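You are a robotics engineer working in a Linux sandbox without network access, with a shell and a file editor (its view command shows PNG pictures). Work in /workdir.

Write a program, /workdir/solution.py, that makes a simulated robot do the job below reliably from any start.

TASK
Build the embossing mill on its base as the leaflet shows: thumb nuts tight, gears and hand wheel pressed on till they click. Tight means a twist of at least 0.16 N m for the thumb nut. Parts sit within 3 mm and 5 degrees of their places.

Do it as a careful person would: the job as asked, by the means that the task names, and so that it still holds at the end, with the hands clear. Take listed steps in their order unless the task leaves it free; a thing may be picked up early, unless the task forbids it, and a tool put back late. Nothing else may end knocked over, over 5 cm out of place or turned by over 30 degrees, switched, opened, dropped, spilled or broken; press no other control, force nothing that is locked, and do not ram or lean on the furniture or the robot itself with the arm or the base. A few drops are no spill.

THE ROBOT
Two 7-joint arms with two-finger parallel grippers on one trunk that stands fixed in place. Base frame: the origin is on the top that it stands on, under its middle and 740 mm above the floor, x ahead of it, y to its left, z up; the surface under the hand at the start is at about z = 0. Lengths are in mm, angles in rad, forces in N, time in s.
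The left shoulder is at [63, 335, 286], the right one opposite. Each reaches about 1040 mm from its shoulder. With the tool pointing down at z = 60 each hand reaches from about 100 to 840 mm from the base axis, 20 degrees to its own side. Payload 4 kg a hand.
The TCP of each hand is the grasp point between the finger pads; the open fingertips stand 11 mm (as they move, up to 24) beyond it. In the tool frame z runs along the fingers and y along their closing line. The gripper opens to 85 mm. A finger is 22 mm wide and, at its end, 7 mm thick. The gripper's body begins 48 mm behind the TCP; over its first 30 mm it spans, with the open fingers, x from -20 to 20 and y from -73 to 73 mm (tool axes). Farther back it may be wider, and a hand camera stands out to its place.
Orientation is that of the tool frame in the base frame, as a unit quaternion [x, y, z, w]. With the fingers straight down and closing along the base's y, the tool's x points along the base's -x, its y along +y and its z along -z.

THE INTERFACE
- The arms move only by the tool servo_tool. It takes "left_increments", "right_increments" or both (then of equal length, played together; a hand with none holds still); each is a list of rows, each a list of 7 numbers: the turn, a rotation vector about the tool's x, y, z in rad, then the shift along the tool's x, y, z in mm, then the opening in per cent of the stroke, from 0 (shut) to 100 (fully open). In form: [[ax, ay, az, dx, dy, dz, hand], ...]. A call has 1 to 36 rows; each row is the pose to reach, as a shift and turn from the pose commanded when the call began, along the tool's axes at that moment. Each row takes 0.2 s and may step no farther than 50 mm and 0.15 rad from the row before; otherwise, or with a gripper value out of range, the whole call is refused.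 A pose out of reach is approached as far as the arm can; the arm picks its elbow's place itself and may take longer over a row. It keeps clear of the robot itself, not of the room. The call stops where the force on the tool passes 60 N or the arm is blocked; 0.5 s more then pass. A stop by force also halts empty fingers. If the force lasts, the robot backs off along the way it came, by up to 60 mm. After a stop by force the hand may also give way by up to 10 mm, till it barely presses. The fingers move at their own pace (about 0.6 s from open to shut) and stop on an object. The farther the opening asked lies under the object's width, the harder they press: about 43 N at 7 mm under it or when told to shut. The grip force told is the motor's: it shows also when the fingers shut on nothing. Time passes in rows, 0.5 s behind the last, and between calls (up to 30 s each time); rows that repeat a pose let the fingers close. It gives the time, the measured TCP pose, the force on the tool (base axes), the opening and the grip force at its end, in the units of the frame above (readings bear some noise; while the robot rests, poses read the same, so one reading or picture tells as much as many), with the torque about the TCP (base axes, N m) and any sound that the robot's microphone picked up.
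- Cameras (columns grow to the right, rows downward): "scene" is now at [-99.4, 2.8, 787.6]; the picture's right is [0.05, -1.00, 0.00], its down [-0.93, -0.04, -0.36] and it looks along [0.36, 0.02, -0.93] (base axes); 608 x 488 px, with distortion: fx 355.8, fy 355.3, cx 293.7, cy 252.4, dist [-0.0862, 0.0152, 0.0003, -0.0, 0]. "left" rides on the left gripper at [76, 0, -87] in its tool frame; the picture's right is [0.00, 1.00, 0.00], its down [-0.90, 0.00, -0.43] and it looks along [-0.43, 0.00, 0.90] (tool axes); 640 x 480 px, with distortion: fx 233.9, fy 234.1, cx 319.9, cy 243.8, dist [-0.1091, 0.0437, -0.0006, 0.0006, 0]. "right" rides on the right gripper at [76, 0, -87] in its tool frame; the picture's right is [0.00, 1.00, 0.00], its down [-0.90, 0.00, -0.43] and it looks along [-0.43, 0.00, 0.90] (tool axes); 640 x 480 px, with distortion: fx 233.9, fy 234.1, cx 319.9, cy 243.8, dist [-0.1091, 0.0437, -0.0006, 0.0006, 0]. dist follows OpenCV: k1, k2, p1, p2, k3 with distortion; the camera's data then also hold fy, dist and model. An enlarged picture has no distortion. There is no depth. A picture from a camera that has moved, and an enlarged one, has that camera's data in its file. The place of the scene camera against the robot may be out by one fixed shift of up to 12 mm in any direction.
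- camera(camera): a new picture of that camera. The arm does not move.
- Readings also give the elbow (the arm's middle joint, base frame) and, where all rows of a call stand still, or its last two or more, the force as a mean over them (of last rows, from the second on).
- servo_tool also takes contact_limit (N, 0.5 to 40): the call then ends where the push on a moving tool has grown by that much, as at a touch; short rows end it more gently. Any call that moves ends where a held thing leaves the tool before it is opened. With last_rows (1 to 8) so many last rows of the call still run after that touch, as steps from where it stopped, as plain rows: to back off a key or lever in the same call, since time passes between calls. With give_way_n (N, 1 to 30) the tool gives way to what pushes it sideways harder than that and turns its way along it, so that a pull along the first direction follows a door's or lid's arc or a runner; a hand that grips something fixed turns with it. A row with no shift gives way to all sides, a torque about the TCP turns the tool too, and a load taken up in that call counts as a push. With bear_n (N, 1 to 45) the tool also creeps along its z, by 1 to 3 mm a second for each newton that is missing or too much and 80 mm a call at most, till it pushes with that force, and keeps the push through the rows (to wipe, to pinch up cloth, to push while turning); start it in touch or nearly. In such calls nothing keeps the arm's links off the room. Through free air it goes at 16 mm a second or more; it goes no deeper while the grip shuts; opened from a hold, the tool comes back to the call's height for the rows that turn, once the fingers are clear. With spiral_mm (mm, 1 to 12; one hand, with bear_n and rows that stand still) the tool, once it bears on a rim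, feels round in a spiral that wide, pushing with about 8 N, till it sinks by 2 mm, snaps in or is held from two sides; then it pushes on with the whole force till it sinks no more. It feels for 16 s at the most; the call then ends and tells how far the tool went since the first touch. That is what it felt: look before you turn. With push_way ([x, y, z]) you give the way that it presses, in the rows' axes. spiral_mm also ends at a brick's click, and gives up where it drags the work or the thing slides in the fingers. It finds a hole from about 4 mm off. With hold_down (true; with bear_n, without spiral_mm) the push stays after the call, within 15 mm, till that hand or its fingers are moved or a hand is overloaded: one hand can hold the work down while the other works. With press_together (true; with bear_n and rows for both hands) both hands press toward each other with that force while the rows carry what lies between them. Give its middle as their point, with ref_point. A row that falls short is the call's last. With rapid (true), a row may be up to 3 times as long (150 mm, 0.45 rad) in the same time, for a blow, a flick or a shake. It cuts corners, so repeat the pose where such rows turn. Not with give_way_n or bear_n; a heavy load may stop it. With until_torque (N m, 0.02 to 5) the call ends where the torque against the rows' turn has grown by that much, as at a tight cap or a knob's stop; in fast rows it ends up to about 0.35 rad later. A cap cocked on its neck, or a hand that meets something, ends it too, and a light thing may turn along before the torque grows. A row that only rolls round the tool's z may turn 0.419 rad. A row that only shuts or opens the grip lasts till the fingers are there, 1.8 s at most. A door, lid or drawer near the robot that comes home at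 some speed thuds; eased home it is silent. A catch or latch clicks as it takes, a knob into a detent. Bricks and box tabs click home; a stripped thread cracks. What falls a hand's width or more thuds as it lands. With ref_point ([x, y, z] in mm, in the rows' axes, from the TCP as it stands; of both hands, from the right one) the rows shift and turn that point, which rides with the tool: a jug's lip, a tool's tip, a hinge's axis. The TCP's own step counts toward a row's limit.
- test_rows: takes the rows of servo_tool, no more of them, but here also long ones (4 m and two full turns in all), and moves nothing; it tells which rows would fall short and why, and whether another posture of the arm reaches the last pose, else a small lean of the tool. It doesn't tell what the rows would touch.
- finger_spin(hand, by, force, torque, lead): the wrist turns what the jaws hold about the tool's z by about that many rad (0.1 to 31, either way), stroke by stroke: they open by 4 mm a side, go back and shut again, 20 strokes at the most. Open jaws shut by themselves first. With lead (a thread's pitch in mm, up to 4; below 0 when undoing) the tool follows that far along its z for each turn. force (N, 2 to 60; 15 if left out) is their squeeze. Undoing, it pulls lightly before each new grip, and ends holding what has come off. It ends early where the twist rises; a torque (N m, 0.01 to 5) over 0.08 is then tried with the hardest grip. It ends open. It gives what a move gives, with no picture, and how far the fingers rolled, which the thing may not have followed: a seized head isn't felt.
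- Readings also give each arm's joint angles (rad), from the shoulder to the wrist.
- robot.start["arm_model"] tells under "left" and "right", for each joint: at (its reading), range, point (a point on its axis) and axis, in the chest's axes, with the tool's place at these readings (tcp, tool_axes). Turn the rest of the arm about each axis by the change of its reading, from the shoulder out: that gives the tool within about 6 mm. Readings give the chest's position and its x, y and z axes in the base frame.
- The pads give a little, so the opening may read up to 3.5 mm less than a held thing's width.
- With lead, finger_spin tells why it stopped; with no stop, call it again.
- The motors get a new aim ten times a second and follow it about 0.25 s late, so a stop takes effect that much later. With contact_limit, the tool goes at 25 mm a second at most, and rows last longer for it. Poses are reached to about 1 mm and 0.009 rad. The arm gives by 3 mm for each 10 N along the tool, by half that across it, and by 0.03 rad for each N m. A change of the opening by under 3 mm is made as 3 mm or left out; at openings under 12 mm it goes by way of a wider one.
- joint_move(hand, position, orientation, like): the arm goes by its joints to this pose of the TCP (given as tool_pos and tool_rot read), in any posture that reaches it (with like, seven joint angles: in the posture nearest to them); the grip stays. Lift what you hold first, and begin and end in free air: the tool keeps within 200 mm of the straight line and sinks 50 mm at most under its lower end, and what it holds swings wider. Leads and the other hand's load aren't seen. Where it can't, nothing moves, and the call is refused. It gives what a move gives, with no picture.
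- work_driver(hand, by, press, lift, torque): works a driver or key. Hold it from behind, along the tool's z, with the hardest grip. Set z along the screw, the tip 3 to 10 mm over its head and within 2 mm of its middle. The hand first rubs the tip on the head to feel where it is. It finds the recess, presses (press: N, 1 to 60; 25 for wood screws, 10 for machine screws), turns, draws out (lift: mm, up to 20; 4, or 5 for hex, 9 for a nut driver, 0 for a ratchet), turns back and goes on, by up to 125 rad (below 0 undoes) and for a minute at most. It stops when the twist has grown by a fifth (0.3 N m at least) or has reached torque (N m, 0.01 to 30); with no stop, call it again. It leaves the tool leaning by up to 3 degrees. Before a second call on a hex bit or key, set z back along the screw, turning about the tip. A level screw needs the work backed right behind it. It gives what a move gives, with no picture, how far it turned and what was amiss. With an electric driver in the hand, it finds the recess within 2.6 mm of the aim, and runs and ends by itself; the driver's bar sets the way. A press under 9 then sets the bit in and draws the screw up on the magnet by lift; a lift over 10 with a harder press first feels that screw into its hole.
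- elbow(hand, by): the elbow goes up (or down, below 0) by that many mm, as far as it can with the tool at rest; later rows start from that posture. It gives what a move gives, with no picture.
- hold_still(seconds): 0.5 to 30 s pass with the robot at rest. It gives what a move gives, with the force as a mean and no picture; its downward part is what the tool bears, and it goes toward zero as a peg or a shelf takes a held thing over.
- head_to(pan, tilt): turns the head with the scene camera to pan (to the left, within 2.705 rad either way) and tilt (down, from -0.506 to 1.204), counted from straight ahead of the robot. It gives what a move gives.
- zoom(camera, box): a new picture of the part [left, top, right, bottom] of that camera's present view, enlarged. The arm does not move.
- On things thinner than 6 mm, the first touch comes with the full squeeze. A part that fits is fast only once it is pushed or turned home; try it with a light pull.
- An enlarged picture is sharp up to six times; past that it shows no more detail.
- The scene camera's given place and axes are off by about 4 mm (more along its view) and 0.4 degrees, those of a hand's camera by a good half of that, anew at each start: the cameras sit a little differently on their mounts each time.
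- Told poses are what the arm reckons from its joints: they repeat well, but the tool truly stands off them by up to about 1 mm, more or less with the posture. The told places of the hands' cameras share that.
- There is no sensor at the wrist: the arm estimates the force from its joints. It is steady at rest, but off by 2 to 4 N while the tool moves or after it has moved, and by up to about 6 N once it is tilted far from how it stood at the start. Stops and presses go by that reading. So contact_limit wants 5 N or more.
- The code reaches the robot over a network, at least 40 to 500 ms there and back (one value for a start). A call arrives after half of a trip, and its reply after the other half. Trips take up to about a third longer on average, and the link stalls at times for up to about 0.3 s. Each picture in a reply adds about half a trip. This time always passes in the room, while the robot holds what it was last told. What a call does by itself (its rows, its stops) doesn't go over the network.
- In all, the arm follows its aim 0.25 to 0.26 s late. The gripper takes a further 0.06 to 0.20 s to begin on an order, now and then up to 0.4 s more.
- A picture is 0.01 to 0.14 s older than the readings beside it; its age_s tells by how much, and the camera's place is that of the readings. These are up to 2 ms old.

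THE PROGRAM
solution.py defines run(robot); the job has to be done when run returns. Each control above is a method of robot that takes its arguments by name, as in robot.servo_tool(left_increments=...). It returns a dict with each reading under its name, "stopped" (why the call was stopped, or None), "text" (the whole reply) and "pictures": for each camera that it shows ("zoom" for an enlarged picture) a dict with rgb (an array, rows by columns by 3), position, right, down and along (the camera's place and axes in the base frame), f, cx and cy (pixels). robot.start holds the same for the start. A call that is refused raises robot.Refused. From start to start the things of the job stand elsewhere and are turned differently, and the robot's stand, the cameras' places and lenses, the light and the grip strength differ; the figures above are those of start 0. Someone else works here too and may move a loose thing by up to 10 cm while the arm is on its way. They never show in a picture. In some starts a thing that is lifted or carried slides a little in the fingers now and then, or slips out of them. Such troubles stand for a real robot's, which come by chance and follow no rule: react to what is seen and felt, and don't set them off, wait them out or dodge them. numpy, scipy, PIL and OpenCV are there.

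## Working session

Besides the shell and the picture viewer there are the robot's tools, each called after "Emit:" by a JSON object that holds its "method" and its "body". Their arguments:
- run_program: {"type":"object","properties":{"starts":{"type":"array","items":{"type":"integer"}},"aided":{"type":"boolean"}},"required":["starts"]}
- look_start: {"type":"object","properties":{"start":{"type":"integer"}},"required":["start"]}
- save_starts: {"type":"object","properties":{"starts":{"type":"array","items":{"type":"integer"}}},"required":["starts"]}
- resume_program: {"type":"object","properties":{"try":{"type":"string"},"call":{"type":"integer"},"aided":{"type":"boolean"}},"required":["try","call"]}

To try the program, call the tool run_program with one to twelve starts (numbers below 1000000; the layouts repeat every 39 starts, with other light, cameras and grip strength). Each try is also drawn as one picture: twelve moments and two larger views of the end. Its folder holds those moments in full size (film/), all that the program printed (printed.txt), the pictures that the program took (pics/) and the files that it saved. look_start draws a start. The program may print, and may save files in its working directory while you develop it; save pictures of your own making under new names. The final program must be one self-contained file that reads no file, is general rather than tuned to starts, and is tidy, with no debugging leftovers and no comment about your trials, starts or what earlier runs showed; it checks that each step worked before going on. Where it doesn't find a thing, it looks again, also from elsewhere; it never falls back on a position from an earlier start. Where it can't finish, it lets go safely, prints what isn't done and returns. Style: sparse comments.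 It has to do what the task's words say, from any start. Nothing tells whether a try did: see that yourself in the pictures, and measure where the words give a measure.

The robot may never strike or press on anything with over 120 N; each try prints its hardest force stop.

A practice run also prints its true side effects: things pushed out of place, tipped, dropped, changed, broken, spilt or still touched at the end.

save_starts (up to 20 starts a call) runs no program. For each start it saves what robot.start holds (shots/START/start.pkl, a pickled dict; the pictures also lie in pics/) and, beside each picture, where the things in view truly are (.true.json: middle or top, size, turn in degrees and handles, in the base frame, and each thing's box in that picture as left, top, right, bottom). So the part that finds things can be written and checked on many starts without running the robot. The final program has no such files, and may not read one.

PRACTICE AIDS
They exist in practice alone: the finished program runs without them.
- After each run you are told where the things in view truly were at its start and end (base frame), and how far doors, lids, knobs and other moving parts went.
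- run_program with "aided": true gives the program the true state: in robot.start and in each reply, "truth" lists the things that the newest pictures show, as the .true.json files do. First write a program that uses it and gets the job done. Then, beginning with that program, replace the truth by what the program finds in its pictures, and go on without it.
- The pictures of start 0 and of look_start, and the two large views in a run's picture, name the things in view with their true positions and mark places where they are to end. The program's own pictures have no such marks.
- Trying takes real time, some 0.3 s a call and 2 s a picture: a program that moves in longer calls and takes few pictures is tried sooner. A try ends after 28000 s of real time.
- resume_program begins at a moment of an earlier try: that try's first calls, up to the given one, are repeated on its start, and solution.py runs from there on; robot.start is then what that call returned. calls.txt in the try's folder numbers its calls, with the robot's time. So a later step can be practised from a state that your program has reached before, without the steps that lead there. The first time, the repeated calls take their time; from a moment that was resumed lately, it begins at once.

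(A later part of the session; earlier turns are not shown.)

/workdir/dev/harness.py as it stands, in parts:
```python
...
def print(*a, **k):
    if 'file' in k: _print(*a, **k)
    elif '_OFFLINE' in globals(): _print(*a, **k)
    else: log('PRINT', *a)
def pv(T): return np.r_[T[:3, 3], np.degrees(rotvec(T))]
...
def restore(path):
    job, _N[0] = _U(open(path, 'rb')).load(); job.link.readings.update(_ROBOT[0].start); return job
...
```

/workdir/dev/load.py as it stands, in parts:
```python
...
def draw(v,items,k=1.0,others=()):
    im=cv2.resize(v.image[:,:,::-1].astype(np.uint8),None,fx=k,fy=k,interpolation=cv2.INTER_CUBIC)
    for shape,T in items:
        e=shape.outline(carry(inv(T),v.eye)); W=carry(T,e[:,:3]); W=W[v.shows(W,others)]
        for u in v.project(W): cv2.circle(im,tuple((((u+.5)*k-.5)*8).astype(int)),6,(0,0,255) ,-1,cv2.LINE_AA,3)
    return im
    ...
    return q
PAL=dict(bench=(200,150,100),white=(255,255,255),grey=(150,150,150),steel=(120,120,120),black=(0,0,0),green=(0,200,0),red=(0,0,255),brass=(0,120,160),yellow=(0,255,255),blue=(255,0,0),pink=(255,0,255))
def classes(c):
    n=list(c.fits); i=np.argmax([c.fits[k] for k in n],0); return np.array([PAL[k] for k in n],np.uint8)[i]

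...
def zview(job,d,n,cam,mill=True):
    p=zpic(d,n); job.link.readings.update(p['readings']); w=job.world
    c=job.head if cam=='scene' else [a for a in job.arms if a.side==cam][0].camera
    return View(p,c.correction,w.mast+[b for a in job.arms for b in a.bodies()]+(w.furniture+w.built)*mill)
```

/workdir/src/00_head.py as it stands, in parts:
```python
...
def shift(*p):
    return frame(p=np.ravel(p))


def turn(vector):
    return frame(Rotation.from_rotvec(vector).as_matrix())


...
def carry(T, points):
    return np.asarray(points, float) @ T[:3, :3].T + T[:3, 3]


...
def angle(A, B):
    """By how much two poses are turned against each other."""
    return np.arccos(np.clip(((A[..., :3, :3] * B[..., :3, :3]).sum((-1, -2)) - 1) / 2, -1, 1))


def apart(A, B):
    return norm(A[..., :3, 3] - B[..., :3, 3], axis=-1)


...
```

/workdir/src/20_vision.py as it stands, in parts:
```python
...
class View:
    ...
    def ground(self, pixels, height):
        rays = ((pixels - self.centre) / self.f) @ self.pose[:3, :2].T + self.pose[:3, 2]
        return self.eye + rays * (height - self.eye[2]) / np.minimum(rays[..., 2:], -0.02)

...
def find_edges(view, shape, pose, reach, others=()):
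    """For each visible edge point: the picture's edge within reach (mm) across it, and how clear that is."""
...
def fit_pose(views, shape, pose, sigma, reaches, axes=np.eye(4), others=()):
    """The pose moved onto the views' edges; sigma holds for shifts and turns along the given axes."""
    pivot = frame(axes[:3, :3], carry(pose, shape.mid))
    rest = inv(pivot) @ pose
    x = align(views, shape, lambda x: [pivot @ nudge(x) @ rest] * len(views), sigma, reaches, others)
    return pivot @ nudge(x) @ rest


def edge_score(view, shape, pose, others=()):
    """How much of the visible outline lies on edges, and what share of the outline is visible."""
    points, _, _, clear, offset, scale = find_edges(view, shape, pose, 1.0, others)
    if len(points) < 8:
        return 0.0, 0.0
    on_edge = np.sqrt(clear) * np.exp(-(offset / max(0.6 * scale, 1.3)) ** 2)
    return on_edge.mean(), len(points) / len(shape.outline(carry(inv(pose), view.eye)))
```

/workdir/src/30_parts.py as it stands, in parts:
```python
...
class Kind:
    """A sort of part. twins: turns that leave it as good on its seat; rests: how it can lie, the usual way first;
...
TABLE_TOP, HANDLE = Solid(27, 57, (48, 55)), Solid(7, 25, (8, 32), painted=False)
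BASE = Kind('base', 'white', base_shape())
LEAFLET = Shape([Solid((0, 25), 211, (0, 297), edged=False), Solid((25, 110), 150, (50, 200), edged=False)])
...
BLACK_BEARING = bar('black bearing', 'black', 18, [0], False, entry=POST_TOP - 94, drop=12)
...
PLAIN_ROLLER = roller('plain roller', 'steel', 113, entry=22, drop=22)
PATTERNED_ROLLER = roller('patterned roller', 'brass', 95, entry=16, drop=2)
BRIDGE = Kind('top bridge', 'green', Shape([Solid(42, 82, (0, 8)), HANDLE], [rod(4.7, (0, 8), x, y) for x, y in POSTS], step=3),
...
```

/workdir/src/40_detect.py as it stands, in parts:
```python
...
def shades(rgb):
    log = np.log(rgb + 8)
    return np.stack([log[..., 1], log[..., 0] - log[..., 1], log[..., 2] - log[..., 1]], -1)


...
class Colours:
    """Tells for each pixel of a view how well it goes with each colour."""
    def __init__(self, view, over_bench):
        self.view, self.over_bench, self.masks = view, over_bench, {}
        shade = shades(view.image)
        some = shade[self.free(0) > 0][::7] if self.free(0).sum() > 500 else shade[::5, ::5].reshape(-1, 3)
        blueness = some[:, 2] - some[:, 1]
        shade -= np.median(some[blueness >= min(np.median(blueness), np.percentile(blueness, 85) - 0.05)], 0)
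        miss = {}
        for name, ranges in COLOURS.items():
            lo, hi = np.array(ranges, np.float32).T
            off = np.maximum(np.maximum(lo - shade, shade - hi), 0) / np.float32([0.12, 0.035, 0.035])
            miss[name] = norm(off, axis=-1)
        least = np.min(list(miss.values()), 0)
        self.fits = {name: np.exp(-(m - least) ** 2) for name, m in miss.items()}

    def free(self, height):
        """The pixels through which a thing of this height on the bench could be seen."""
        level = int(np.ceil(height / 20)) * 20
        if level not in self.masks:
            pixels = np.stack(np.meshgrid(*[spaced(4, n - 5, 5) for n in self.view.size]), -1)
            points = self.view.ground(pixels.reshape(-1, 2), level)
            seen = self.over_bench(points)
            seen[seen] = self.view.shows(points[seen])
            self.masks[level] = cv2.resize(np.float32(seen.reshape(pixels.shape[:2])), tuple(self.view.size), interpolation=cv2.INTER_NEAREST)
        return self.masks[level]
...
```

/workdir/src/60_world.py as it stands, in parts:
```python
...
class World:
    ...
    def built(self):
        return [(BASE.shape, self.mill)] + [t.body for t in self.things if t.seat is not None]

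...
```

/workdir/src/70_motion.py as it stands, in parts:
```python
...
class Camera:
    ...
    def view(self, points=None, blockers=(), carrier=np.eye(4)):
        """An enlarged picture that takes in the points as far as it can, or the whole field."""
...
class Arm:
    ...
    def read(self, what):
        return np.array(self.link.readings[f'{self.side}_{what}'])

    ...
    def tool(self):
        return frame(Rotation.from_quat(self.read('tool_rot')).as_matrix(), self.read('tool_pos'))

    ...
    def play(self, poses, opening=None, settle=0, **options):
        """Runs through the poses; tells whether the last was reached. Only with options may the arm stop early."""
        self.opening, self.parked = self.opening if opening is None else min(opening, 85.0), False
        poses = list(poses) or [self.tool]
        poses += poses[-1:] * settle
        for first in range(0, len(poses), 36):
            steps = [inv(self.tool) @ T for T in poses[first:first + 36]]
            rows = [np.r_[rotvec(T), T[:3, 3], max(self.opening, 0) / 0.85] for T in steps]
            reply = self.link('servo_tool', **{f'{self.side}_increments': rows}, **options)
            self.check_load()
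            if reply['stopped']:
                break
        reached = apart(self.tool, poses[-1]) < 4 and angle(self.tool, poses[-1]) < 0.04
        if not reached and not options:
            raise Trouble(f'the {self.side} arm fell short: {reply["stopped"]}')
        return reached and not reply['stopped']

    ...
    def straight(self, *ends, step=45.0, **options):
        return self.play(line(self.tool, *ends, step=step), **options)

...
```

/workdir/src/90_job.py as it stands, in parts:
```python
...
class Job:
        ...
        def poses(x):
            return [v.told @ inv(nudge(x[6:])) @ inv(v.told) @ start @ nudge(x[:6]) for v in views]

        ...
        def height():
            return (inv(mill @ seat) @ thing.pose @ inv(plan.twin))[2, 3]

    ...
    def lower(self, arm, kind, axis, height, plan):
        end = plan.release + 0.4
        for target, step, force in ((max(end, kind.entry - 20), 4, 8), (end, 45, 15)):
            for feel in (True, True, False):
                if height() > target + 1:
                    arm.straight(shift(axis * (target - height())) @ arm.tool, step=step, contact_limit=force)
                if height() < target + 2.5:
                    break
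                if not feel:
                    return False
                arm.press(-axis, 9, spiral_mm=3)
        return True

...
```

View /workdir/view/a.jpg

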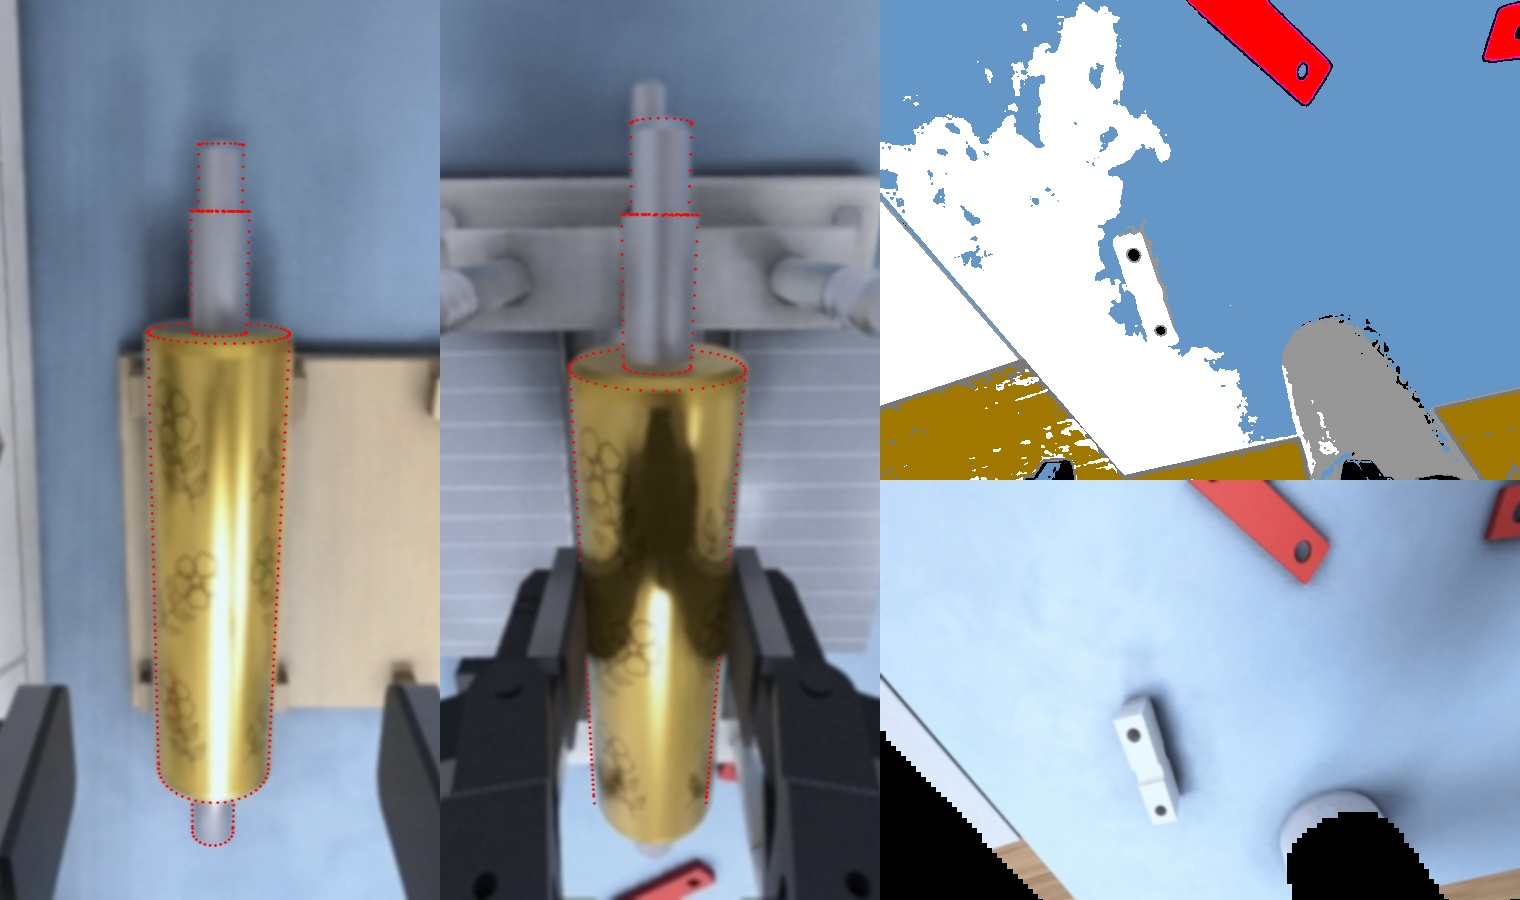

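```bash
cd /workdir && cat > dev/t6.py <<'E'
exec(open('/workdir/dev/load.py').read())
job=restore('/workdir/runs/017_start17/p7.ck'); w=job.world; d='runs/017_start17'
for n,cam in ((140,'left'),(135,'scene'),(152,'left')):
    v=zview(job,d,n,cam); c=Colours(v,functools.partial(w.over_bench,margin=40)); px=v.image[c.free(40)>0]
    print(n)
    for g in range(100,256,10):
        s=px[(px[:,1]>=g)&(px[:,1]<g+10)]
        if len(s)>100: m=np.median(s,0); print(len(s),m,shades(m))
# brightest bench levels over all the start pictures
for s in range(39):
    st=pickle.load(open(f'/workdir/shots/{s}/start.pkl','rb')); o=[]
    for cam in ('scene','left','right'):
        px=cv2.GaussianBlur(st['pictures'][cam]['rgb'].astype(np.float32),(0,0),1).reshape(-1,3); sh=shades(px); b=sh[:,2]-sh[:,1]
        bench=px[(b>np.percentile(b,85)-0.12)&(px[:,1]>80)]
        o.append((np.median(bench,0).round().astype(int).tolist(),round(float((bench[:,2]>250).mean()),2)))
    if s%3==0: print(s,o)
E
OMP_NUM_THREADS=1 python3 dev/t6.py
```

```text
140
926 [ 90.76 104.87 129.52] [ 4.73 -0.13  0.2 ]
974 [ 98.58 115.17 142.24] [ 4.81 -0.14  0.2 ]
1626 [106.76 125.87 154.  ] [ 4.9  -0.15  0.19]
3726 [115.35 136.1  165.37] [ 4.97 -0.16  0.18]
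7345 [123.44 145.79 177.5 ] [ 5.04 -0.16  0.19]
14195 [130.53 154.82 188.52] [ 5.09 -0.16  0.19]
12150 [139.26 165.2  200.86] [ 5.15 -0.16  0.19]
14950 [147.77 175.11 212.16] [ 5.21 -0.16  0.18]
18976 [155.75 185.15 222.97] [ 5.26 -0.17  0.18]
9745 [163.74 193.76 231.62] [ 5.31 -0.16  0.17]
8958 [174.57 205.86 241.36] [ 5.37 -0.16  0.15]
17316 [185.55 216.15 248.52] [ 5.41 -0.15  0.13]
54486 [196.18 225.34 252.8 ] [ 5.45 -0.13  0.11]
65895 [205.91 234.42 254.32] [ 5.49 -0.13  0.08]
2878 [233.04 247.34 254.59] [ 5.54 -0.06  0.03]
135
633 [ 97.04 105.01 122.18] [ 4.73 -0.07  0.14]
829 [105.71 115.18 133.57] [ 4.81 -0.08  0.14]
1069 [113.87 125.48 146.05] [ 4.89 -0.09  0.14]
1315 [123.61 135.44 156.62] [ 4.97 -0.09  0.14]
4116 [131.99 145.   168.74] [ 5.03 -0.09  0.14]
6906 [142.24 155.7  181.05] [ 5.1  -0.09  0.14]
9522 [150.18 164.47 190.8 ] [ 5.15 -0.09  0.14]
7895 [160.17 175.42 201.45] [ 5.21 -0.09  0.13]
9518 [168.9  185.   210.82] [ 5.26 -0.09  0.13]
20122 [178.93 195.65 218.6 ] [ 5.32 -0.09  0.11]
26646 [189.6  205.38 225.08] [ 5.36 -0.08  0.09]
13807 [197.07 211.8  228.47] [ 5.39 -0.07  0.07]
9003 [214.54 225.78 229.93] [ 5.45 -0.05  0.02]
152
278 [ 91.1  105.39 128.63] [ 4.73 -0.13  0.19]
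408 [ 97.98 115.27 141.31] [ 4.81 -0.15  0.19]
545 [106.79 125.14 152.73] [ 4.89 -0.15  0.19]
724 [115.21 135.64 163.94] [ 4.97 -0.15  0.18]
2692 [123.39 147.67 179.82] [ 5.05 -0.17  0.19]
10087 [130.48 155.84 189.79] [ 5.1  -0.17  0.19]
12163 [139.35 165.58 200.89] [ 5.16 -0.16  0.19]
21364 [147.75 175.79 212.52] [ 5.21 -0.17  0.18]
31188 [155.66 184.72 223.04] [ 5.26 -0.16  0.18]
22173 [164.19 194.42 233.47] [ 5.31 -0.16  0.18]
23467 [172.43 205.01 244.81] [ 5.36 -0.17  0.17]
2696 [177.79 211.01 250.5 ] [ 5.39 -0.16  0.17]
163 [212.7  224.76 236.75] [ 5.45 -0.05  0.05]
173 [222.72 234.51 245.11] [ 5.49 -0.05  0.04]
329 [235.14 245.4  251.58] [ 5.53 -0.04  0.02]
920 [246.14 254.16 254.25] [ 5.57 -0.03  0.  ]
0 [([139, 158, 181], 0.03), ([165, 188, 219], 0.18), ([154, 175, 205], 0.12)]
3 [([129, 141, 161], 0.0), ([147, 164, 192], 0.0), ([166, 182, 207], 0.16)]
6 [([140, 157, 177], 0.0), ([169, 187, 205], 0.0), ([125, 138, 156], 0.0)]
9 [([140, 153, 169], 0.0), ([155, 177, 198], 0.03), ([144, 161, 181], 0.0)]
12 [([116, 136, 160], 0.0), ([139, 165, 198], 0.0), ([106, 124, 149], 0.0)]
15 [([125, 146, 173], 0.0), ([134, 152, 181], 0.0), ([142, 154, 179], 0.0)]
18 [([135, 152, 173], 0.0), ([137, 159, 184], 0.02), ([128, 148, 169], 0.0)]
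21 [([139, 153, 172], 0.0), ([144, 163, 191], 0.0), ([176, 188, 208], 0.07)]
24 [([131, 154, 181], 0.05), ([146, 182, 218], 0.14), ([119, 140, 165], 0.0)]
27 [([129, 156, 190], 0.06), ([126, 154, 189], 0.13), ([144, 165, 195], 0.0)]
30 [([166, 181, 201], 0.14), ([162, 178, 201], 0.05), ([124, 138, 161], 0.0)]
33 [([125, 139, 155], 0.0), ([143, 165, 190], 0.0), ([110, 128, 151], 0.0)]
36 [([134, 146, 162], 0.0), ([146, 163, 189], 0.0), ([138, 147, 163], 0.0)]
```

```bash
cd /workdir && python3 - <<'E'
p='/workdir/src/40_detect.py'; s=open(p).read()
s=s.replace('''        self.fits = {name: np.exp(-(m - least) ** 2) for name, m in miss.items()}
''','''        self.fits = {name: np.exp(-(m - least) ** 2) for name, m in miss.items()}
        self.fits['plate'], self.fits['white'] = self.fits['white'], self.fits['white'] * self.paler(shade)

    def paler(self, shade):
        """How clearly each pixel is paler than the bench round it, which glare can bleach too."""
        pale = np.clip(128 + 150 * (shade @ np.float32([1, 1, -1])) * self.free(0), 0, 255)
        zoom = 0.15 * norm(self.view.ground(self.view.size / 2, 0) - self.view.eye) / self.view.f
        small = cv2.resize(np.uint8(pale), tuple(np.clip(self.view.size * zoom, 4, 300).astype(int)), interpolation=cv2.INTER_AREA)
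        around = cv2.resize(cv2.medianBlur(small, 15), tuple(self.view.size))
        return np.where(self.free(0) > 0, np.clip((pale - around) / 12, 0, 1), 1)
''')
open(p,'w').write(s)
p='/workdir/src/30_parts.py'; s=open(p).read()
s=s.replace("BASE = Kind('base', 'white',","BASE = Kind('base', 'plate',").replace("'brass', 95, entry=16, drop=2)","'brass', 95, entry=16, drop=3)")
open(p,'w').write(s)
p='/workdir/src/20_vision.py'; s=open(p).read()
s=s.replace('''    """How much of the visible outline lies on edges, and what share of the outline is visible."""
    points, _, _, clear, offset, scale = find_edges(view, shape, pose, 1.0, others)''','''    """How much of the visible outline lies on edges, each direction counting alike, and what share of it is visible."""
    points, normal, _, clear, offset, scale = find_edges(view, shape, pose, 1.0, others)''')
s=s.replace('''    return on_edge.mean(), len(points)''','''    alike = ((normal @ normal.T) ** 8).mean(1)
    return np.average(on_edge, weights=1 / (alike + 0.1)), len(points)''')
open(p,'w').write(s)
p='/workdir/src/70_motion.py'; s=open(p).read()
s=s.replace('''        reached = apart(self.tool, poses[-1]) < 4 and angle(self.tool, poses[-1]) < 0.04
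        if not reached and not options:
''','''        reached = apart(self.tool, poses[-1]) < 4 and angle(self.tool, poses[-1]) < 0.04
        if not reached and not options and (reply['stopped'] or not self.straight(poses[-1], settle=1, contact_limit=20)):
''')
open(p,'w').write(s)
p='/workdir/src/90_job.py'; s=open(p).read()
s=s.replace('''                if height() < target + 2.5:
''','''                if height() < max(target, kind.drop) + 2.5:
''')
open(p,'w').write(s)
p='/workdir/dev/load.py'; s=open(p).read()
s=s.replace("PAL=dict(","PAL=dict(plate=(200,255,255),")
open(p,'w').write(s)
E
sed -i 's/n=list(c.fits); i=/n=list(c.fits)[:-1]; i=/' dev/load.py; OMP_NUM_THREADS=1 python3 dev/t5.py; echo "dict(upto=13, **{'from':'017_start17/p7'})" > dev/cfg.txt; dev/build.sh steps
```

```text
[502.19  20.46  20.69  -0.11  -0.     2.5 ] [  -7.42   -0.55   14.62 -127.89  126.61    0.48]
[502.19  20.46  20.69  -0.11  -0.     2.5 ]
H [  -6.66    0.04   13.13  127.48 -126.32   -1.38] (np.float64(0.4819321044530391), 0.8006644518272426)
[296.07  12.   119.69  -0.84  -0.08  -0.93]
(np.float32(0.6722925), np.float32(1.0)) (np.float64(0.7189832450620051), 0.996268656716418) [233.61 247.36 253.78] [204.5  233.5  254.25] [143.09 170.09 207.09]
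[(np.float32(0.69), array([181.81, 456.88])), (np.float32(0.43), array([241.77, 596.01])), (np.float32(0.42), array([212.15, 451.67])), (np.float32(0.4), array([ -4.92, 429.88])), (np.float32(0.4), array([153.5 , 462.48])), (np.float32(0.38), array([188.95, 597.43])), (np.float32(0.36), array([ 23.51, 575.63])), (np.float32(0.35), array([ -7.14, 460.08])), (np.float32(0.33), array([ 16.32, 404.5 ])), (np.float32(0.32), array([ 50.8 , 587.01])), (np.float32(0.3), array([ -5.61, 530.31])), (np.float32(0.3), array([ 66.15, 365.64])), (np.float32(0.3), array([ -7.79, 494.64])), (np.float32(0.28), array([155.38, 591.3 ])), (np.float32(0.27), array([ 55.13, 617.15])), (np.float32(0.26), array([ 34.05, 349.91])), (np.float32(0.25), array([279.77, 591.94]))]
1617 solution.py
```

Emit:
{"method": "resume_program", "body": {"try": "017_start17", "call": 166}}

```text
start 17: the program ran to its end; ended at 586 s after 87 calls; force stops 0; side effects: mill bridge is still touched; picture: runs/018_start17/film.png
truly, at the start (base frame, mm): side cheek middle [197.0, -59.0, 20.0], turned 6.0 degrees; side cheek middle [149.0, 90.0, 20.0], turned -100.0 degrees; white bearing middle [188.0, 453.0, 20.0], turned 83.0 degrees; white bearing middle [412.0, 471.0, 20.0], turned 25.0 degrees; black bearing middle [315.0, 201.0, 9.0], turned 28.0 degrees; black bearing middle [385.0, 168.0, 9.0], turned -2.0 degrees; pressure pad middle [292.0, 342.0, 4.0], turned -51.0 degrees; pressure pad middle [238.0, 182.0, 4.0], turned 166.0 degrees; feed table middle [553.0, 436.0, 28.0], turned 24.0 degrees; feed table middle [408.0, 352.0, 28.0], turned 6.0 degrees; plain roller middle [432.0, 1.0, 22.0], turned -173.0 degrees; patterned roller middle [504.0, 13.0, 22.0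], turned -174.0 degrees; top bridge middle [527.0, -367.0, 16.0], turned 40.0 degrees; thumb nut middle [198.0, -161.0, 9.0], turned 80.0 degrees; thumb nut middle [380.0, -264.0, 9.0], turned -35.0 degrees; thumb nut middle [307.0, -155.0, 9.0], turned -67.0 degrees
truly, at the end (base frame, mm): side cheek middle [297.0, 80.0, 34.0], turned -90.0 degrees; side cheek middle [297.0, -60.0, 34.0], turned -90.0 degrees; white bearing middle [297.0, 81.0, 74.0], turned 90.0 degrees; white bearing middle [298.0, -60.0, 74.0], turned 90.0 degrees; black bearing middle [298.0, -60.0, 103.0], turned 89.0 degrees; black bearing middle [297.0, 80.0, 103.0], turned 90.0 degrees; pressure pad middle [298.0, 80.0, 116.0], turned -90.0 degrees; pressure pad middle [297.0, -60.0, 116.0], turned 89.0 degrees; feed table middle [348.0, 11.0, 42.0], turned 90.0 degrees; feed table middle [248.0, 11.0, 42.0], turned 90.0 degrees; plain roller middle [297.0, -5.0, 54.0], turned -180.0 degrees; patterned roller middle [298.0, 4.0, 93.0], turned -180.0 degrees; top bridge middle [527.0, -366.0, 16.0], turned 40.0 degrees; thumb nut middle [198.0, -161.0, 9.0], turned 80.0 degrees; thumb nut middle [380.0, -264.0, 9.0], turned -35.0 degrees; thumb nut middle [307.0, -155.0, 9.0], turned -67.0 degrees
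EXC
```

```bash
cd /workdir && sed -i 's/| cut -c1/| sed -e "s\/[a-z]* joints allow[^|]*|\/\/; s\/the force on the tool changed.*\/CONTACT\/; s\/servo_tool\/sv\/; s\/contact_limit\/cl\/" | grep -v "text: *stopped in row [0-9]* ([a-z]* hand): CONTACT" | cut -c1/' dev/l; dev/l 018 200 200
```

```text
[166 0s r123] ===== 8 patterned roller
[166 0s r123] choose ('patterned roller', 'left', 1.17, 'grasp', ([ 0. , -5.99, 13.63, 127.26, -127.26, 0.04]), 'tilt', 0, 'open', 47, 'rel', 0.0, ([ 0., 0., 94.])) (0.4s)
[167 427s r128] sv left 15 {} [502.2, 9.6, 120.3] gap 47.5 F [0.7, 1.6, 1.8] err [ 0. 0. 0. -0. -0. 0.] 
[168 427s r130] update 15 [('patterned roller', 502.8, 11.6, 21.7, 2, 1.02)]
[168 427s r130] choose ('patterned roller', 'left', 0.59, 'grasp', ([ 0. , -5.99, 13.63, 127.25, -127.25, 0.06]), 'tilt', 0, 'open', 47, 'rel', 0.0, ([ 0., 0., 94.])) (0.1s)
[169 429s r132] sv left 2 {} [503.3, 12.0, 66.6] gap 47.5 F [1.2, -1.3, 1.3] err [ 0.5 0.4 -0.1 0.4 -0.1 -0.1] 
[170 431s r133] sv left 1 {'cl': 9} [502.3, 11.2, 35.4] gap 47.5 F [0.8, -0.1, 1.8] err [-0. 0.2 -0.1 0.3 -0.2 -0.1] 
[171 432s r135] sv left 1 {'cl': 40} [502.5, 11.2, 35.8] gap 31.2 F [0.4, -0.4, 2.3] err [ 0.2 0.2 0.3 0.3 -0.3 -0.1] 
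[172 435s r140] sv left 13 {} [296.7, 5.3, 134.5] gap 31.2 F [1.9, 0.6, -2.4] err [-0.2 0.9 0.3 0.3 0.1 -0.4] 
[173 435s r141] sight_load 0.51 moved [-0.89 0.15 -3.27] [-0. -1.28 0.21]
[174 435s r143] sight_mill [ 0.35 -0.23 0.64 -0. -0. -0.03] (1.4s)
[175 437s r145] sv left 2 {} [296.9, 2.9, 124.1] gap 31.2 F [1.0, -0.5, -2.5] err [-0.3 0.3 -0.3 0.3 0.3 -0.4] 
[176 439s r149] sv left 5 {'cl': 8} [297.5, 3.2, 107.6] gap 31.2 F [0.2, -0.3, 3.0] err [ 0.3 0.7 1.3 1. -0.2 -0.4] 
[177 440s r152] sv left 1 {'cl': 15} [297.4, 3.2, 107.3] gap 31.2 F [0.1, 0.1, 6.3] err [ 0.2 0.7 2.6 1. -0.2 -0.4] 
[178 441s r157] sv left 1 {'cl': 40} [297.4, 3.2, 107.3] gap 37.6 F [-0.2, -0.8, 1.2] err [ 0.2 0.7 2.6 1. -0.2 -0.4] 
[179 442s r158] sv left 2 {} [297.4, 3.3, 128.3] gap 37.6 F [-0.3, -0.3, 0.4] err [ 0.1 0.4 0.3 0.5 -0.2 -0.4] 
[180 442s r159] offset ('patterned roller', 0.48, ([ 0.41, 0.1 , 6.42, -0.13, 0. , 0.26])) (1.0s)
[180 442s r159] CKPT p8 call 180
[180 442s r159] ===== 9 black bearing
[180 442s r160] choose ('black bearing', 'left', 1.61, 'grasp', ([ -0.01, 0. , 31.58, 0. , 179.98, -0. ]), 'tilt', 0, 'open', (36.0), 'rel', 9.1, ([ 0., 70., 94.])) (1.8s)
[181 448s r165] sv left 11 {} [383.6, 169.0, 115.3] gap 37.6 F [-0.2, 1.5, 0.2] err [ 0.5 0.4 1. 0.3 -0.1 -0.3] 
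[182 448s r166] update 14 [('black bearing', 313.3, 202.1, 9.1, 118, 1.75), ('black bearing', 383.4, 169.1, 8.8, 88, 1.71)]
[182 448s r168] choose ('black bearing', 'left', 1.11, 'grasp', ([ -0.02, -0. , 31.58, -0. , 179.96, -0. ]), 'tilt', 0, 'open', (36.0), 'rel', 9.1, ([ 0., 70., 94.])) (1.9s)
[183 451s r170] sv left 2 {} [383.9, 169.3, 48.8] gap 37.6 F [-0.2, -0.3, 1.6] err [ 1.1 0.9 0.8 -0.1 0.1 -0.3] 
[184 452s r171] sv left 1 {'cl': 9} [382.9, 168.6, 30.7] gap 37.6 F [1.0, -0.2, 2.4] err [ 0.5 0.3 0.1 0.1 0.2 -0.4] 
[185 454s r173] sv left 1 {'cl': 40} [383.2, 168.7, 31.1] gap 20.0 F [1.8, 1.3, 1.3] err [ 0.8 0.4 0.5 0.1 -0.1 0.1] 
[186 458s r182] sv left 20 {} [296.0, 80.3, 185.5] gap 20.0 F [0.9, -0.1, -0.5] err [-0. -0.1 0.5 0.3 0.1 -0.2] 
[187 458s r183] sight_load 0.86 moved [-0.96 -0.29 -0.67] [-0.04 -0.22 -0.2 ]
[188 458s r183] sight_mill [ 0.67 0.16 0.33 0.01 -0.05 -0.01] (0.8s)
[189 460s r185] sv left 2 {} [298.8, 80.6, 178.5] gap 20.0 F [0.9, -0.6, 1.6] err [ 0.6 0.3 0. 0.4 0.1 -0.2] 
[190 461s r187] sv left 6 {'cl': 8} [298.8, 80.6, 175.1] gap 20.0 F [2.7, -0.1, 2.5] err [ 0. 0. 0. -0. 0. -0.] STOP stopped in row 3 (left hand): CONTACT
[191 469s r200] sv left 3 {'bear_n': 9, 'push_way': ([-0., 0., 1.]), 'spiral_mm': 3} [296.1, 80.8, 133.0] gap 20.0 F [0.7, -0.7, 3.4] err [ 0. 0. 0. -0. -0. -0.] STOP stopped in row 3 (left hand): it 
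[191 469s r200] text:  the left tool went since the first touch: [-3.0, 0.4, -42.2] | stopped in row 3 (left hand): it sank and bears again, or is held from two sides; the commanded pose is now the me
[192 471s r202] sv left 1 {'cl': 40} [296.1, 80.8, 133.0] gap 27.3 F [0.7, -1.2, 2.3] err [ 0. -0. 0. -0. -0. 0.] 
[193 472s r203] sv left 3 {} [295.7, 81.2, 185.1] gap 27.3 F [0.3, 0.6, 1.0] err [-0.5 0.4 0.1 -0. -0. 0. ] 
[194 472s r204] offset ('black bearing', 0.85, ([ 0.81, -0.11, -0.88, 0.31, -0.41, 0.42])) (0.6s)
[194 472s r204] CKPT p9 call 194
[194 472s r204] ===== 10 black bearing
[194 472s r204] choose ('black bearing', 'left', 1.78, 'grasp', ([ -0.01, 0. , 31.58, 0. , 179.98, 0. ]), 'tilt', 0, 'open', (36.0), 'rel', 9.1, ([ 0., -70., 94.])) (0.6s)
[195 476s r207] sv left 12 {} [312.7, 201.6, 116.1] gap 36.3 F [2.1, 0.0, 3.6] err [-1.2 -0. -0.4 -0.3 0. 0.4] 
[196 476s r208] update 13 [('black bearing', 313.4, 202.3, 9.0, 118, 1.7), ('pressure pad', 236.0, 182.2, 3.6, 76, 1.67)]
[196 476s r208] choose ('black bearing', 'left', 1.17, 'grasp', ([ -0.01, -0. , 31.58, -0. , 179.97, -0. ]), 'tilt', 0, 'open', (36.0), 'rel', 9.1, ([ 0., -70., 94.])) (0.5s)
[197 478s r211] sv left 2 {} [313.7, 202.8, 49.0] gap 36.3 F [2.9, 1.0, -0.1] err [-0.9 0.1 -0.5 -0. 0.4 0. ] 
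[198 479s r212] sv left 1 {'cl': 9} [313.6, 202.5, 31.6] gap 36.3 F [0.3, -0.2, 1.7] err [-0.9 0.3 -0.5 -0.3 0.2 0.4] 
[199 481s r215] sv left 1 {'cl': 40} [313.7, 202.6, 31.8] gap 20.0 F [0.3, -0.1, 1.7] err [-0.8 0.4 -0.3 -0.2 0.1 0.4] 
[200 483s r220] sv left 16 {} [329.7, 129.9, 205.6] gap 11.2 F [0.6, 0.7, 2.1] err [ 0. 0. 0. -0. 0. 0.] STOP stopped in row 7 (left hand): the held thing left the tool; the commanded pose is now the 
[200 483s r220] text:  heard: thud | stopped in row 7 (left hand): the held thing left the tool; the commanded pose is now the measured one
[201 485s r222] sv left 6 {} [330.6, 129.4, 237.5] gap 85.1 F [2.6, 0.3, 0.7] err [-0.1 0.4 0. -0. -0.2 -0. ] 
[202 485s r223] update 13 [('black bearing', 310.6, 174.5, 8.4, 140, 1.72), ('pressure pad', 235.5, 182.5, 3.5, 76, 1.67)]
[202 485s r224] choose ('black bearing', 'left', 1.63, 'grasp', ([ -0.01, 0. , 31.58, 0. , 179.97, 0. ]), 'tilt', 0, 'open', (36.0), 'rel', 9.1, ([ 0., -70., 94.])) (0.5s)
[203 488s r226] sv left 6 {} [309.7, 174.3, 115.8] gap 36.3 F [1.2, 0.5, 2.3] err [-0.5 0.1 -0.3 0.2 0.3 0.1] 
[204 488s r227] update 13 [('black bearing', 311.3, 174.1, 8.4, 140, 1.7), ('pressure pad', 235.9, 182.1, 3.6, 76, 1.48)]
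[204 488s r228] choose ('black bearing', 'left', 1.09, 'grasp', ([ -0.01, 0. , 31.58, -0. , 179.98, -0. ]), 'tilt', 0, 'open', (36.0), 'rel', 9.1, ([ 0., -70., 94.])) (0.5s)
[205 490s r230] sv left 2 {} [312.0, 174.0, 48.4] gap 36.3 F [-0.3, 0.4, 1.5] err [-0.1 0.2 -0.4 -0.1 0.2 -0.1] 
[206 491s r231] sv left 1 {'cl': 9} [310.6, 174.3, 31.2] gap 36.3 F [0.0, 1.1, 2.8] err [-0.8 0.3 -0.2 0.1 0.1 -0.3] 
[207 493s r233] sv left 1 {'cl': 40} [310.6, 174.4, 31.4] gap 20.0 F [-0.3, 0.7, 3.0] err [-0.8 0.4 0. 0.1 -0. 0.2] 
[208 496s r240] sv left 13 {} [296.1, -59.9, 185.4] gap 20.0 F [1.2, -1.1, 2.3] err [-0.5 -0.1 -0. -0.1 0.1 0. ] 
[209 496s r241] sight_load 0.86 moved [ 0.82 -0.13 -0.54] [-0.04 -0.4 0.04]
[210 496s r242] sight_mill [ 0.45 -0.07 0.5 0. -0.06 0.1 ] (0.9s)
[211 497s r245] sv left 2 {} [296.6, -59.6, 178.7] gap 20.0 F [1.3, -0.9, 1.8] err [ 0. 0.1 -0.5 0.1 0. 0. ] 
[212 500s r250] sv left 6 {'cl': 8} [295.9, -60.0, 159.4] gap 20.0 F [0.5, -0.1, 3.3] err [ 0. 0. 0. -0. 0. 0.] STOP stopped in row 6 (left hand): CONTACT
[213 506s r272] sv left 3 {'bear_n': 9, 'push_way': ([-0.01, 0. , 1. ]), 'spiral_mm': 3} [293.9, -59.5, 133.1] gap 20.0 F [1.2, 0.6, 2.4] err [ 0. 0. 0. 0. 0. -0.] STOP stopped in row 3 (left hand): i
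[213 506s r272] text:  the left tool went since the first touch: [-1.9, 0.5, -26.3] | stopped in row 3 (left hand): it sank and bears again, or is held from two sides; the commanded pose is now the me
[214 507s r277] sv left 1 {'cl': 40} [293.8, -59.4, 132.9] gap 27.3 F [0.4, 0.5, 1.6] err [-0.1 0.1 -0.2 0. -0. 0. ] 
[215 508s r278] sv left 3 {} [293.8, -59.5, 185.8] gap 27.3 F [1.1, -0.6, 2.3] err [-0.2 0. 0.7 0. -0.1 -0. ] 
[216 508s r279] offset ('black bearing', 0.92, ([ 0.47, -0.46, -0.26, 0. , -0.22, 0.21])) (0.8s)
[216 508s r279] CKPT p10 call 216
[216 508s r279] ===== 11 pressure pad
[216 508s r279] choose ('pressure pad', 'right', 1.81, 'grasp', ([ -0.01, 0. , 26.27, 180. , -0. , 0.03]), 'tilt', 0, 'open', (36.0), 'rel', 0.0, ([ 0., -70., 112.])) (0.2s)
[217 514s r285] sv left 22 {} [524.8, 329.3, 794.5] gap 27.3 F [1.1, -0.3, 1.8] err [-1.3 0.5 0.8 0.1 -0.2 -0. ] 
[218 519s r291] sv right 26 {} [236.7, 180.7, 109.4] gap 36.7 F [-2.5, -1.1, 1.3] err [ 0. 0. 0. 0. -0. -0.] 
[219 519s r292] update 12 [('pressure pad', 237.6, 183.1, 3.4, 76, 1.84)]
[219 519s r292] choose ('pressure pad', 'right', 0.73, 'grasp', ([ -0.01, -0. , 26.41, -180. , -0. , -0.05]), 'tilt', 0, 'open', (36.0), 'rel', 0.0, ([ 0., -70., 112.])) (0.1s)
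[220 521s r294] sv right 2 {} [237.5, 183.2, 39.2] gap 36.7 F [-0.3, -1.5, 1.5] err [-0.1 0.1 0.6 -0.2 0.1 0.3] 
[221 522s r295] sv right 1 {'cl': 9} [237.1, 183.3, 24.7] gap 36.7 F [-0.3, -0.6, 1.2] err [-0.6 0.2 -0.5 -0.2 -0.4 0. ] 
[222 524s r298] sv right 1 {'cl': 40} [237.2, 183.3, 25.0] gap 20.0 F [-0.4, -0.4, 1.6] err [-0.5 0.2 -0.2 0.4 -0.4 0. ] 
[223 528s r309] sv right 18 {} [297.6, -58.6, 181.4] gap 20.0 F [-0.9, -0.4, 1.0] err [-0.5 0.2 -0. -0.1 -0.2 0.2] 
[224 528s r309] sight_load 0.91 moved [-0.95 -1.26 -0.88] [-0.07 -1.12 -0.12]
[225 528s r311] sight_mill [-0.55 1.32 -0.49 -0.01 0.02 -0.07] (1.1s)
[226 529s r313] sv right 2 {} [296.4, -59.2, 172.3] gap 20.0 F [-0.5, -1.7, 0.9] err [-0.5 0.5 -0.4 0. -0. 0.1] 
[227 531s r316] sv right 6 {'cl': 8} [296.7, -59.5, 168.8] gap 20.0 F [-0.8, -1.2, 1.4] err [ 0. 0. 0. 0. -0. -0.] STOP stopped in row 4 (right hand): CONTACT
[228 535s r329] sv right 3 {'bear_n': 9, 'push_way': ([-0.02, 0. , 1. ]), 'spiral_mm': 3} [297.6, -60.2, 152.7] gap 20.0 F [-0.2, -1.0, 2.8] err [ 0. 0. 0. -0. 0. 0.] STOP stopped in row 3 (right hand
[228 535s r329] text:  the right tool went since the first touch: [1.2, -0.9, -16.1] | stopped in row 3 (right hand): it sank and bears again, or is held from two sides; the commanded pose is now the 
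[229 536s r332] sv right 1 {'cl': 8} [297.8, -60.0, 152.5] gap 20.0 F [0.6, -0.9, 1.4] err [ 0. 0. 0. -0. 0. 0.] STOP stopped in row 1 (right hand): CONTACT
[230 555s r459] sv right 3 {'bear_n': 9, 'push_way': ([-0.03, 0.01, 1. ]), 'spiral_mm': 3} [298.0, -59.2, 136.0] gap 20.0 F [-0.4, -2.9, 9.5] err [ 0. 0. 0. -0. -0. -0.] 
[230 555s r459] text:  the right tool went since the first touch: [-0.1, 0.6, -0.7]
[231 557s r468] sv right 1 {'cl': 40} [297.9, -59.3, 136.0] gap 27.3 F [-1.2, -0.9, -0.1] err [-0.1 -0.1 0. -0. -0. -0. ] 
[232 558s r469] sv right 2 {} [296.5, -59.4, 174.6] gap 27.3 F [-0.6, -0.5, 0.7] err [-1.7 -0.2 -4.1 -0.1 0.2 -0. ] 
[233 559s r471] sv right 2 {'cl': 20} [298.6, -59.2, 177.9] gap 27.3 F [-1.1, -1.2, 1.1] err [-1.1 -0. -4.8 -0.2 0.5 -0. ] 
[234 559s r471] offset ('pressure pad', 0.89, ([ 1.17, 1.34, -1.25, -0.09, -0.18, -1.08])) (0.7s)
[234 559s r471] CKPT p11 call 234
[234 559s r471] ===== 12 pressure pad
[234 559s r471] choose ('pressure pad', 'right', 2.15, 'grasp', ([ -1.15, -0. , 27.72, 179.31, -0. , 15.73]), 'tilt', 10, 'open', (36.0), 'rel', 0.0, ([ 0., 70., 112.])) (0.0s)
[235 563s r475] sv right 13 {} [290.7, 340.5, 113.9] gap 36.3 F [-0.9, -0.7, 1.7] err [-0.5 -0.2 -4.8 -0. 0.3 -0.3] 
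[236 563s r476] update 11 [('pressure pad', 291.3, 343.7, 3.5, 39, 1.8)]
[236 563s r476] choose ('pressure pad', 'right', 1.64, 'grasp', ([ -1.18, 0. , 27.86, 179.31, -0. , 15.75]), 'tilt', 10, 'open', (36.0), 'rel', 0.0, ([ 0., 70., 112.])) (0.0s)
[237 564s r478] sv right 2 {} [290.5, 342.7, 39.8] gap 36.3 F [-1.9, -1.6, 1.3] err [-0.8 -0.5 -5.2 -0.1 0.2 -0. ] 
[238 565s r479] sv right 1 {'cl': 9} [290.5, 342.4, 27.0] gap 36.3 F [-0.8, -1.0, 1.0] err [-0.7 -1.1 -5.6 -0.3 0. 0.3] 
[239 566s r481] sv right 1 {'cl': 40} [290.4, 342.5, 27.6] gap 20.0 F [-1.4, -1.1, 0.9] err [-0.8 -1. -5. -0.3 0.1 -0.3] 
[240 570s r490] sv right 14 {} [296.7, 80.4, 180.6] gap 20.0 F [-0.3, -1.0, 0.9] err [-0.6 -0.3 -4.8 -0.2 0.4 -0.1] 
[241 570s r491] sight_load 0.93 moved [ 0.04 -0.85 0.28] [-0.04 -0.43 -0.12]
[242 570s r493] sight_mill [ 1.27 -0.14 0.32 0. 0. 0.03] (1.3s)
[243 572s r495] sv right 2 {} [295.9, 79.2, 176.6] gap 20.0 F [0.2, -1.5, 0.7] err [-1.3 -0.5 -4.3 -0.2 0.2 -0.3] 
[244 573s r500] sv right 6 {'cl': 8} [296.1, 79.9, 154.9] gap 20.0 F [-0.7, -0.8, 5.5] err [-1.1 0.1 -2.6 0.1 0.1 -0.4] 
[245 574s r504] sv right 1 {'cl': 15} [296.3, 80.3, 142.1] gap 20.0 F [-1.8, 0.2, 6.7] err [-0.9 0.5 -2. 0.1 0.6 -0.3] 
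[246 576s r511] sv right 1 {'cl': 40} [296.3, 80.1, 141.8] gap 27.3 F [-1.6, -0.4, 1.3] err [-0.9 0.3 -2.3 -0.1 0.7 -0.2] 
[247 577s r512] sv right 2 {} [296.2, 79.3, 179.5] gap 27.3 F [0.3, -1.3, 0.4] err [-0.6 -0.4 -4.7 0.1 0.2 -0.2] 
[248 577s r513] offset ('pressure pad', 0.88, ([ 1.16, 0.98, -1.33, 0.02, -0.3 , -0.09])) (1.0s)
[248 577s r513] CKPT p12 call 248
[248 577s r513] ===== 13 top bridge
[248 577s r513] choose ('top bridge', 'right', 0.62, 'grasp', ([ 0. , 0. , 36.73, 127.28, -127.28, 0.01]), 'tilt', 0, 'open', (30.0), 'rel', 0.0, ([ 0., 0., 120.])) (0.0s)
[249 582s r518] sv right 18 {} [526.4, -366.9, 123.0] gap 30.4 F [-0.7, -1.5, 0.0] err [-1.6 -0.8 -4.5 -0.3 0.4 -0.4] 
[250 582s r519] update 10 [('top bridge', 528.4, -365.3, 16.1, 130, 1.75)]
[250 582s r520] choose ('top bridge', 'right', 0.05, 'grasp', ([ -0. , -0. , 36.73, -127.28, 127.28, 0.01]), 'tilt', 0, 'open', (30.0), 'rel', 0.0, ([ 0., 0., 120.])) (0.0s)
[251 583s r521] sv right 2 {} [528.7, -365.3, 40.6] gap 30.4 F [-0.1, -0.3, 1.7] err [-1.8 -1.3 -3.8 -0.1 0.3 -0.3] 
[252 584s r522] sv right 1 {'cl': 9} [527.8, -365.2, 35.7] gap 30.4 F [-1.3, -0.9, 1.2] err [-2.4 -1.2 -4.9 0. 0.4 -0.3] 
[253 586s r525] sv right 1 {'cl': 40} [527.6, -365.2, 36.1] gap 16.1 F [-1.9, -1.3, 1.4] err [-2.6 -1.2 -4.5 -0.1 0.3 -0.3] 
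[253 586s r525] Traceback (most recent call last):
 File "solution.py", line 1615, in run
 job.fit(kind, job.open_seats(seats)); save(job, f'p{n}')
 ~~~~~~~^^^^^^^^^^^^^^^^^^^^^^^^^^^^^
 File "solution.py", line 1517, in fit
 plan, seat = self.take(kind, seats)
 ~~~~~~~~~^^^^^^^^^^^^^
 File "solution.py", line 1426, in take
 raise Trouble(f'the fingers did not close on the {kind.name}')
<run_path>.Trouble: the fingers did not close on the top bridge
```

```bash
cd /workdir && cat > dev/t5.py <<'E'
exec(open('/workdir/dev/load.py').read())
job=restore('/workdir/runs/018_start17/p8.ck'); w=job.world; arm=job.arms[0]; d='runs/018_start17'
print('mill',pv(w.mill),'corr',[pv(a.camera.correction) for a in job.arms])
ims=[]; K=BLACK_BEARING
for n in (187,209):
    v=zview(job,d,n,'left',False); tool=arm.tool
    T=tool@inv(shift(0,0,31.58)@turn(Y*pi)); T=fit_pose([v],K.shape,T,[3,.3,3,.006,.06,.006],[3,2,1.5,1,.6],tool); print('tool',pv(tool),'load',pv(T))
    T2=fit_pose([v],K.shape,T,[3,3,3,.06,.06,.06],[2,1.5,1,.6],tool); print('free',pv(T2))
    ims.append(draw(v,[(K.shape,T)],1.5))
    v=zview(job,d,n+1,'left',False); o=w.built[1:]+[(K.shape,T)]
    for sg in ([.8,.8,.4,.001,.001,.003],[3,3,3,.02,.02,.01]):
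        M=fit_pose([v],BASE.shape,w.mill,sg,[2,1.5,1,.6],others=o); print(pv(M),carry(M,[0,0,144]),edge_score(v,BASE.shape,M,o))
    ims.append(draw(v,[(BASE.shape,M)],1.5,o))
cv2.imwrite('/workdir/view/a.jpg',np.vstack([np.hstack(ims[:2]),np.hstack(ims[2:])]),[1,95])
E
OMP_NUM_THREADS=1 python3 dev/t5.py
```

```text
mill [296.07  10.53   0.65   0.04   0.19  -0.04] corr [array([-2.4 , -1.08,  6.54,  0.13,  0.12,  0.1 ]), array([ 1.18, -0.7 ,  2.25, -0.06,  0.37, -0.13])]
tool [ 296.     80.3   185.5  -179.77    0.54    0.72] load [294.77  80.72 154.61   1.    -0.29 179.85]
free [294.78  80.71 154.63   0.98  -0.22 179.86]
[296.75  10.68   0.97   0.05   0.14  -0.04] [297.11  10.56 144.97] (np.float64(0.5854932066070769), 0.2397034596375618)
[296.82  10.71   1.29   0.22  -0.11   0.01] [296.54  10.16 145.29] (np.float64(0.6272544399584414), 0.23868312757201646)
tool [296.1  -59.9  185.4  179.88  -0.36  -0.54] load [296.68 -59.84 154.37   1.11   0.24 179.72]
free [296.64 -59.96 154.34   1.16   0.88 179.72]
[296.52  10.48   1.22   0.05   0.13   0.06] [296.84  10.36 145.22] (np.float64(0.5195192472993523), 0.2341302555647156)
[296.57   9.66   1.94  -0.42  -0.03   0.01] [296.49  10.72 145.94] (np.float64(0.5911049672702535), 0.23190789473684212)
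```

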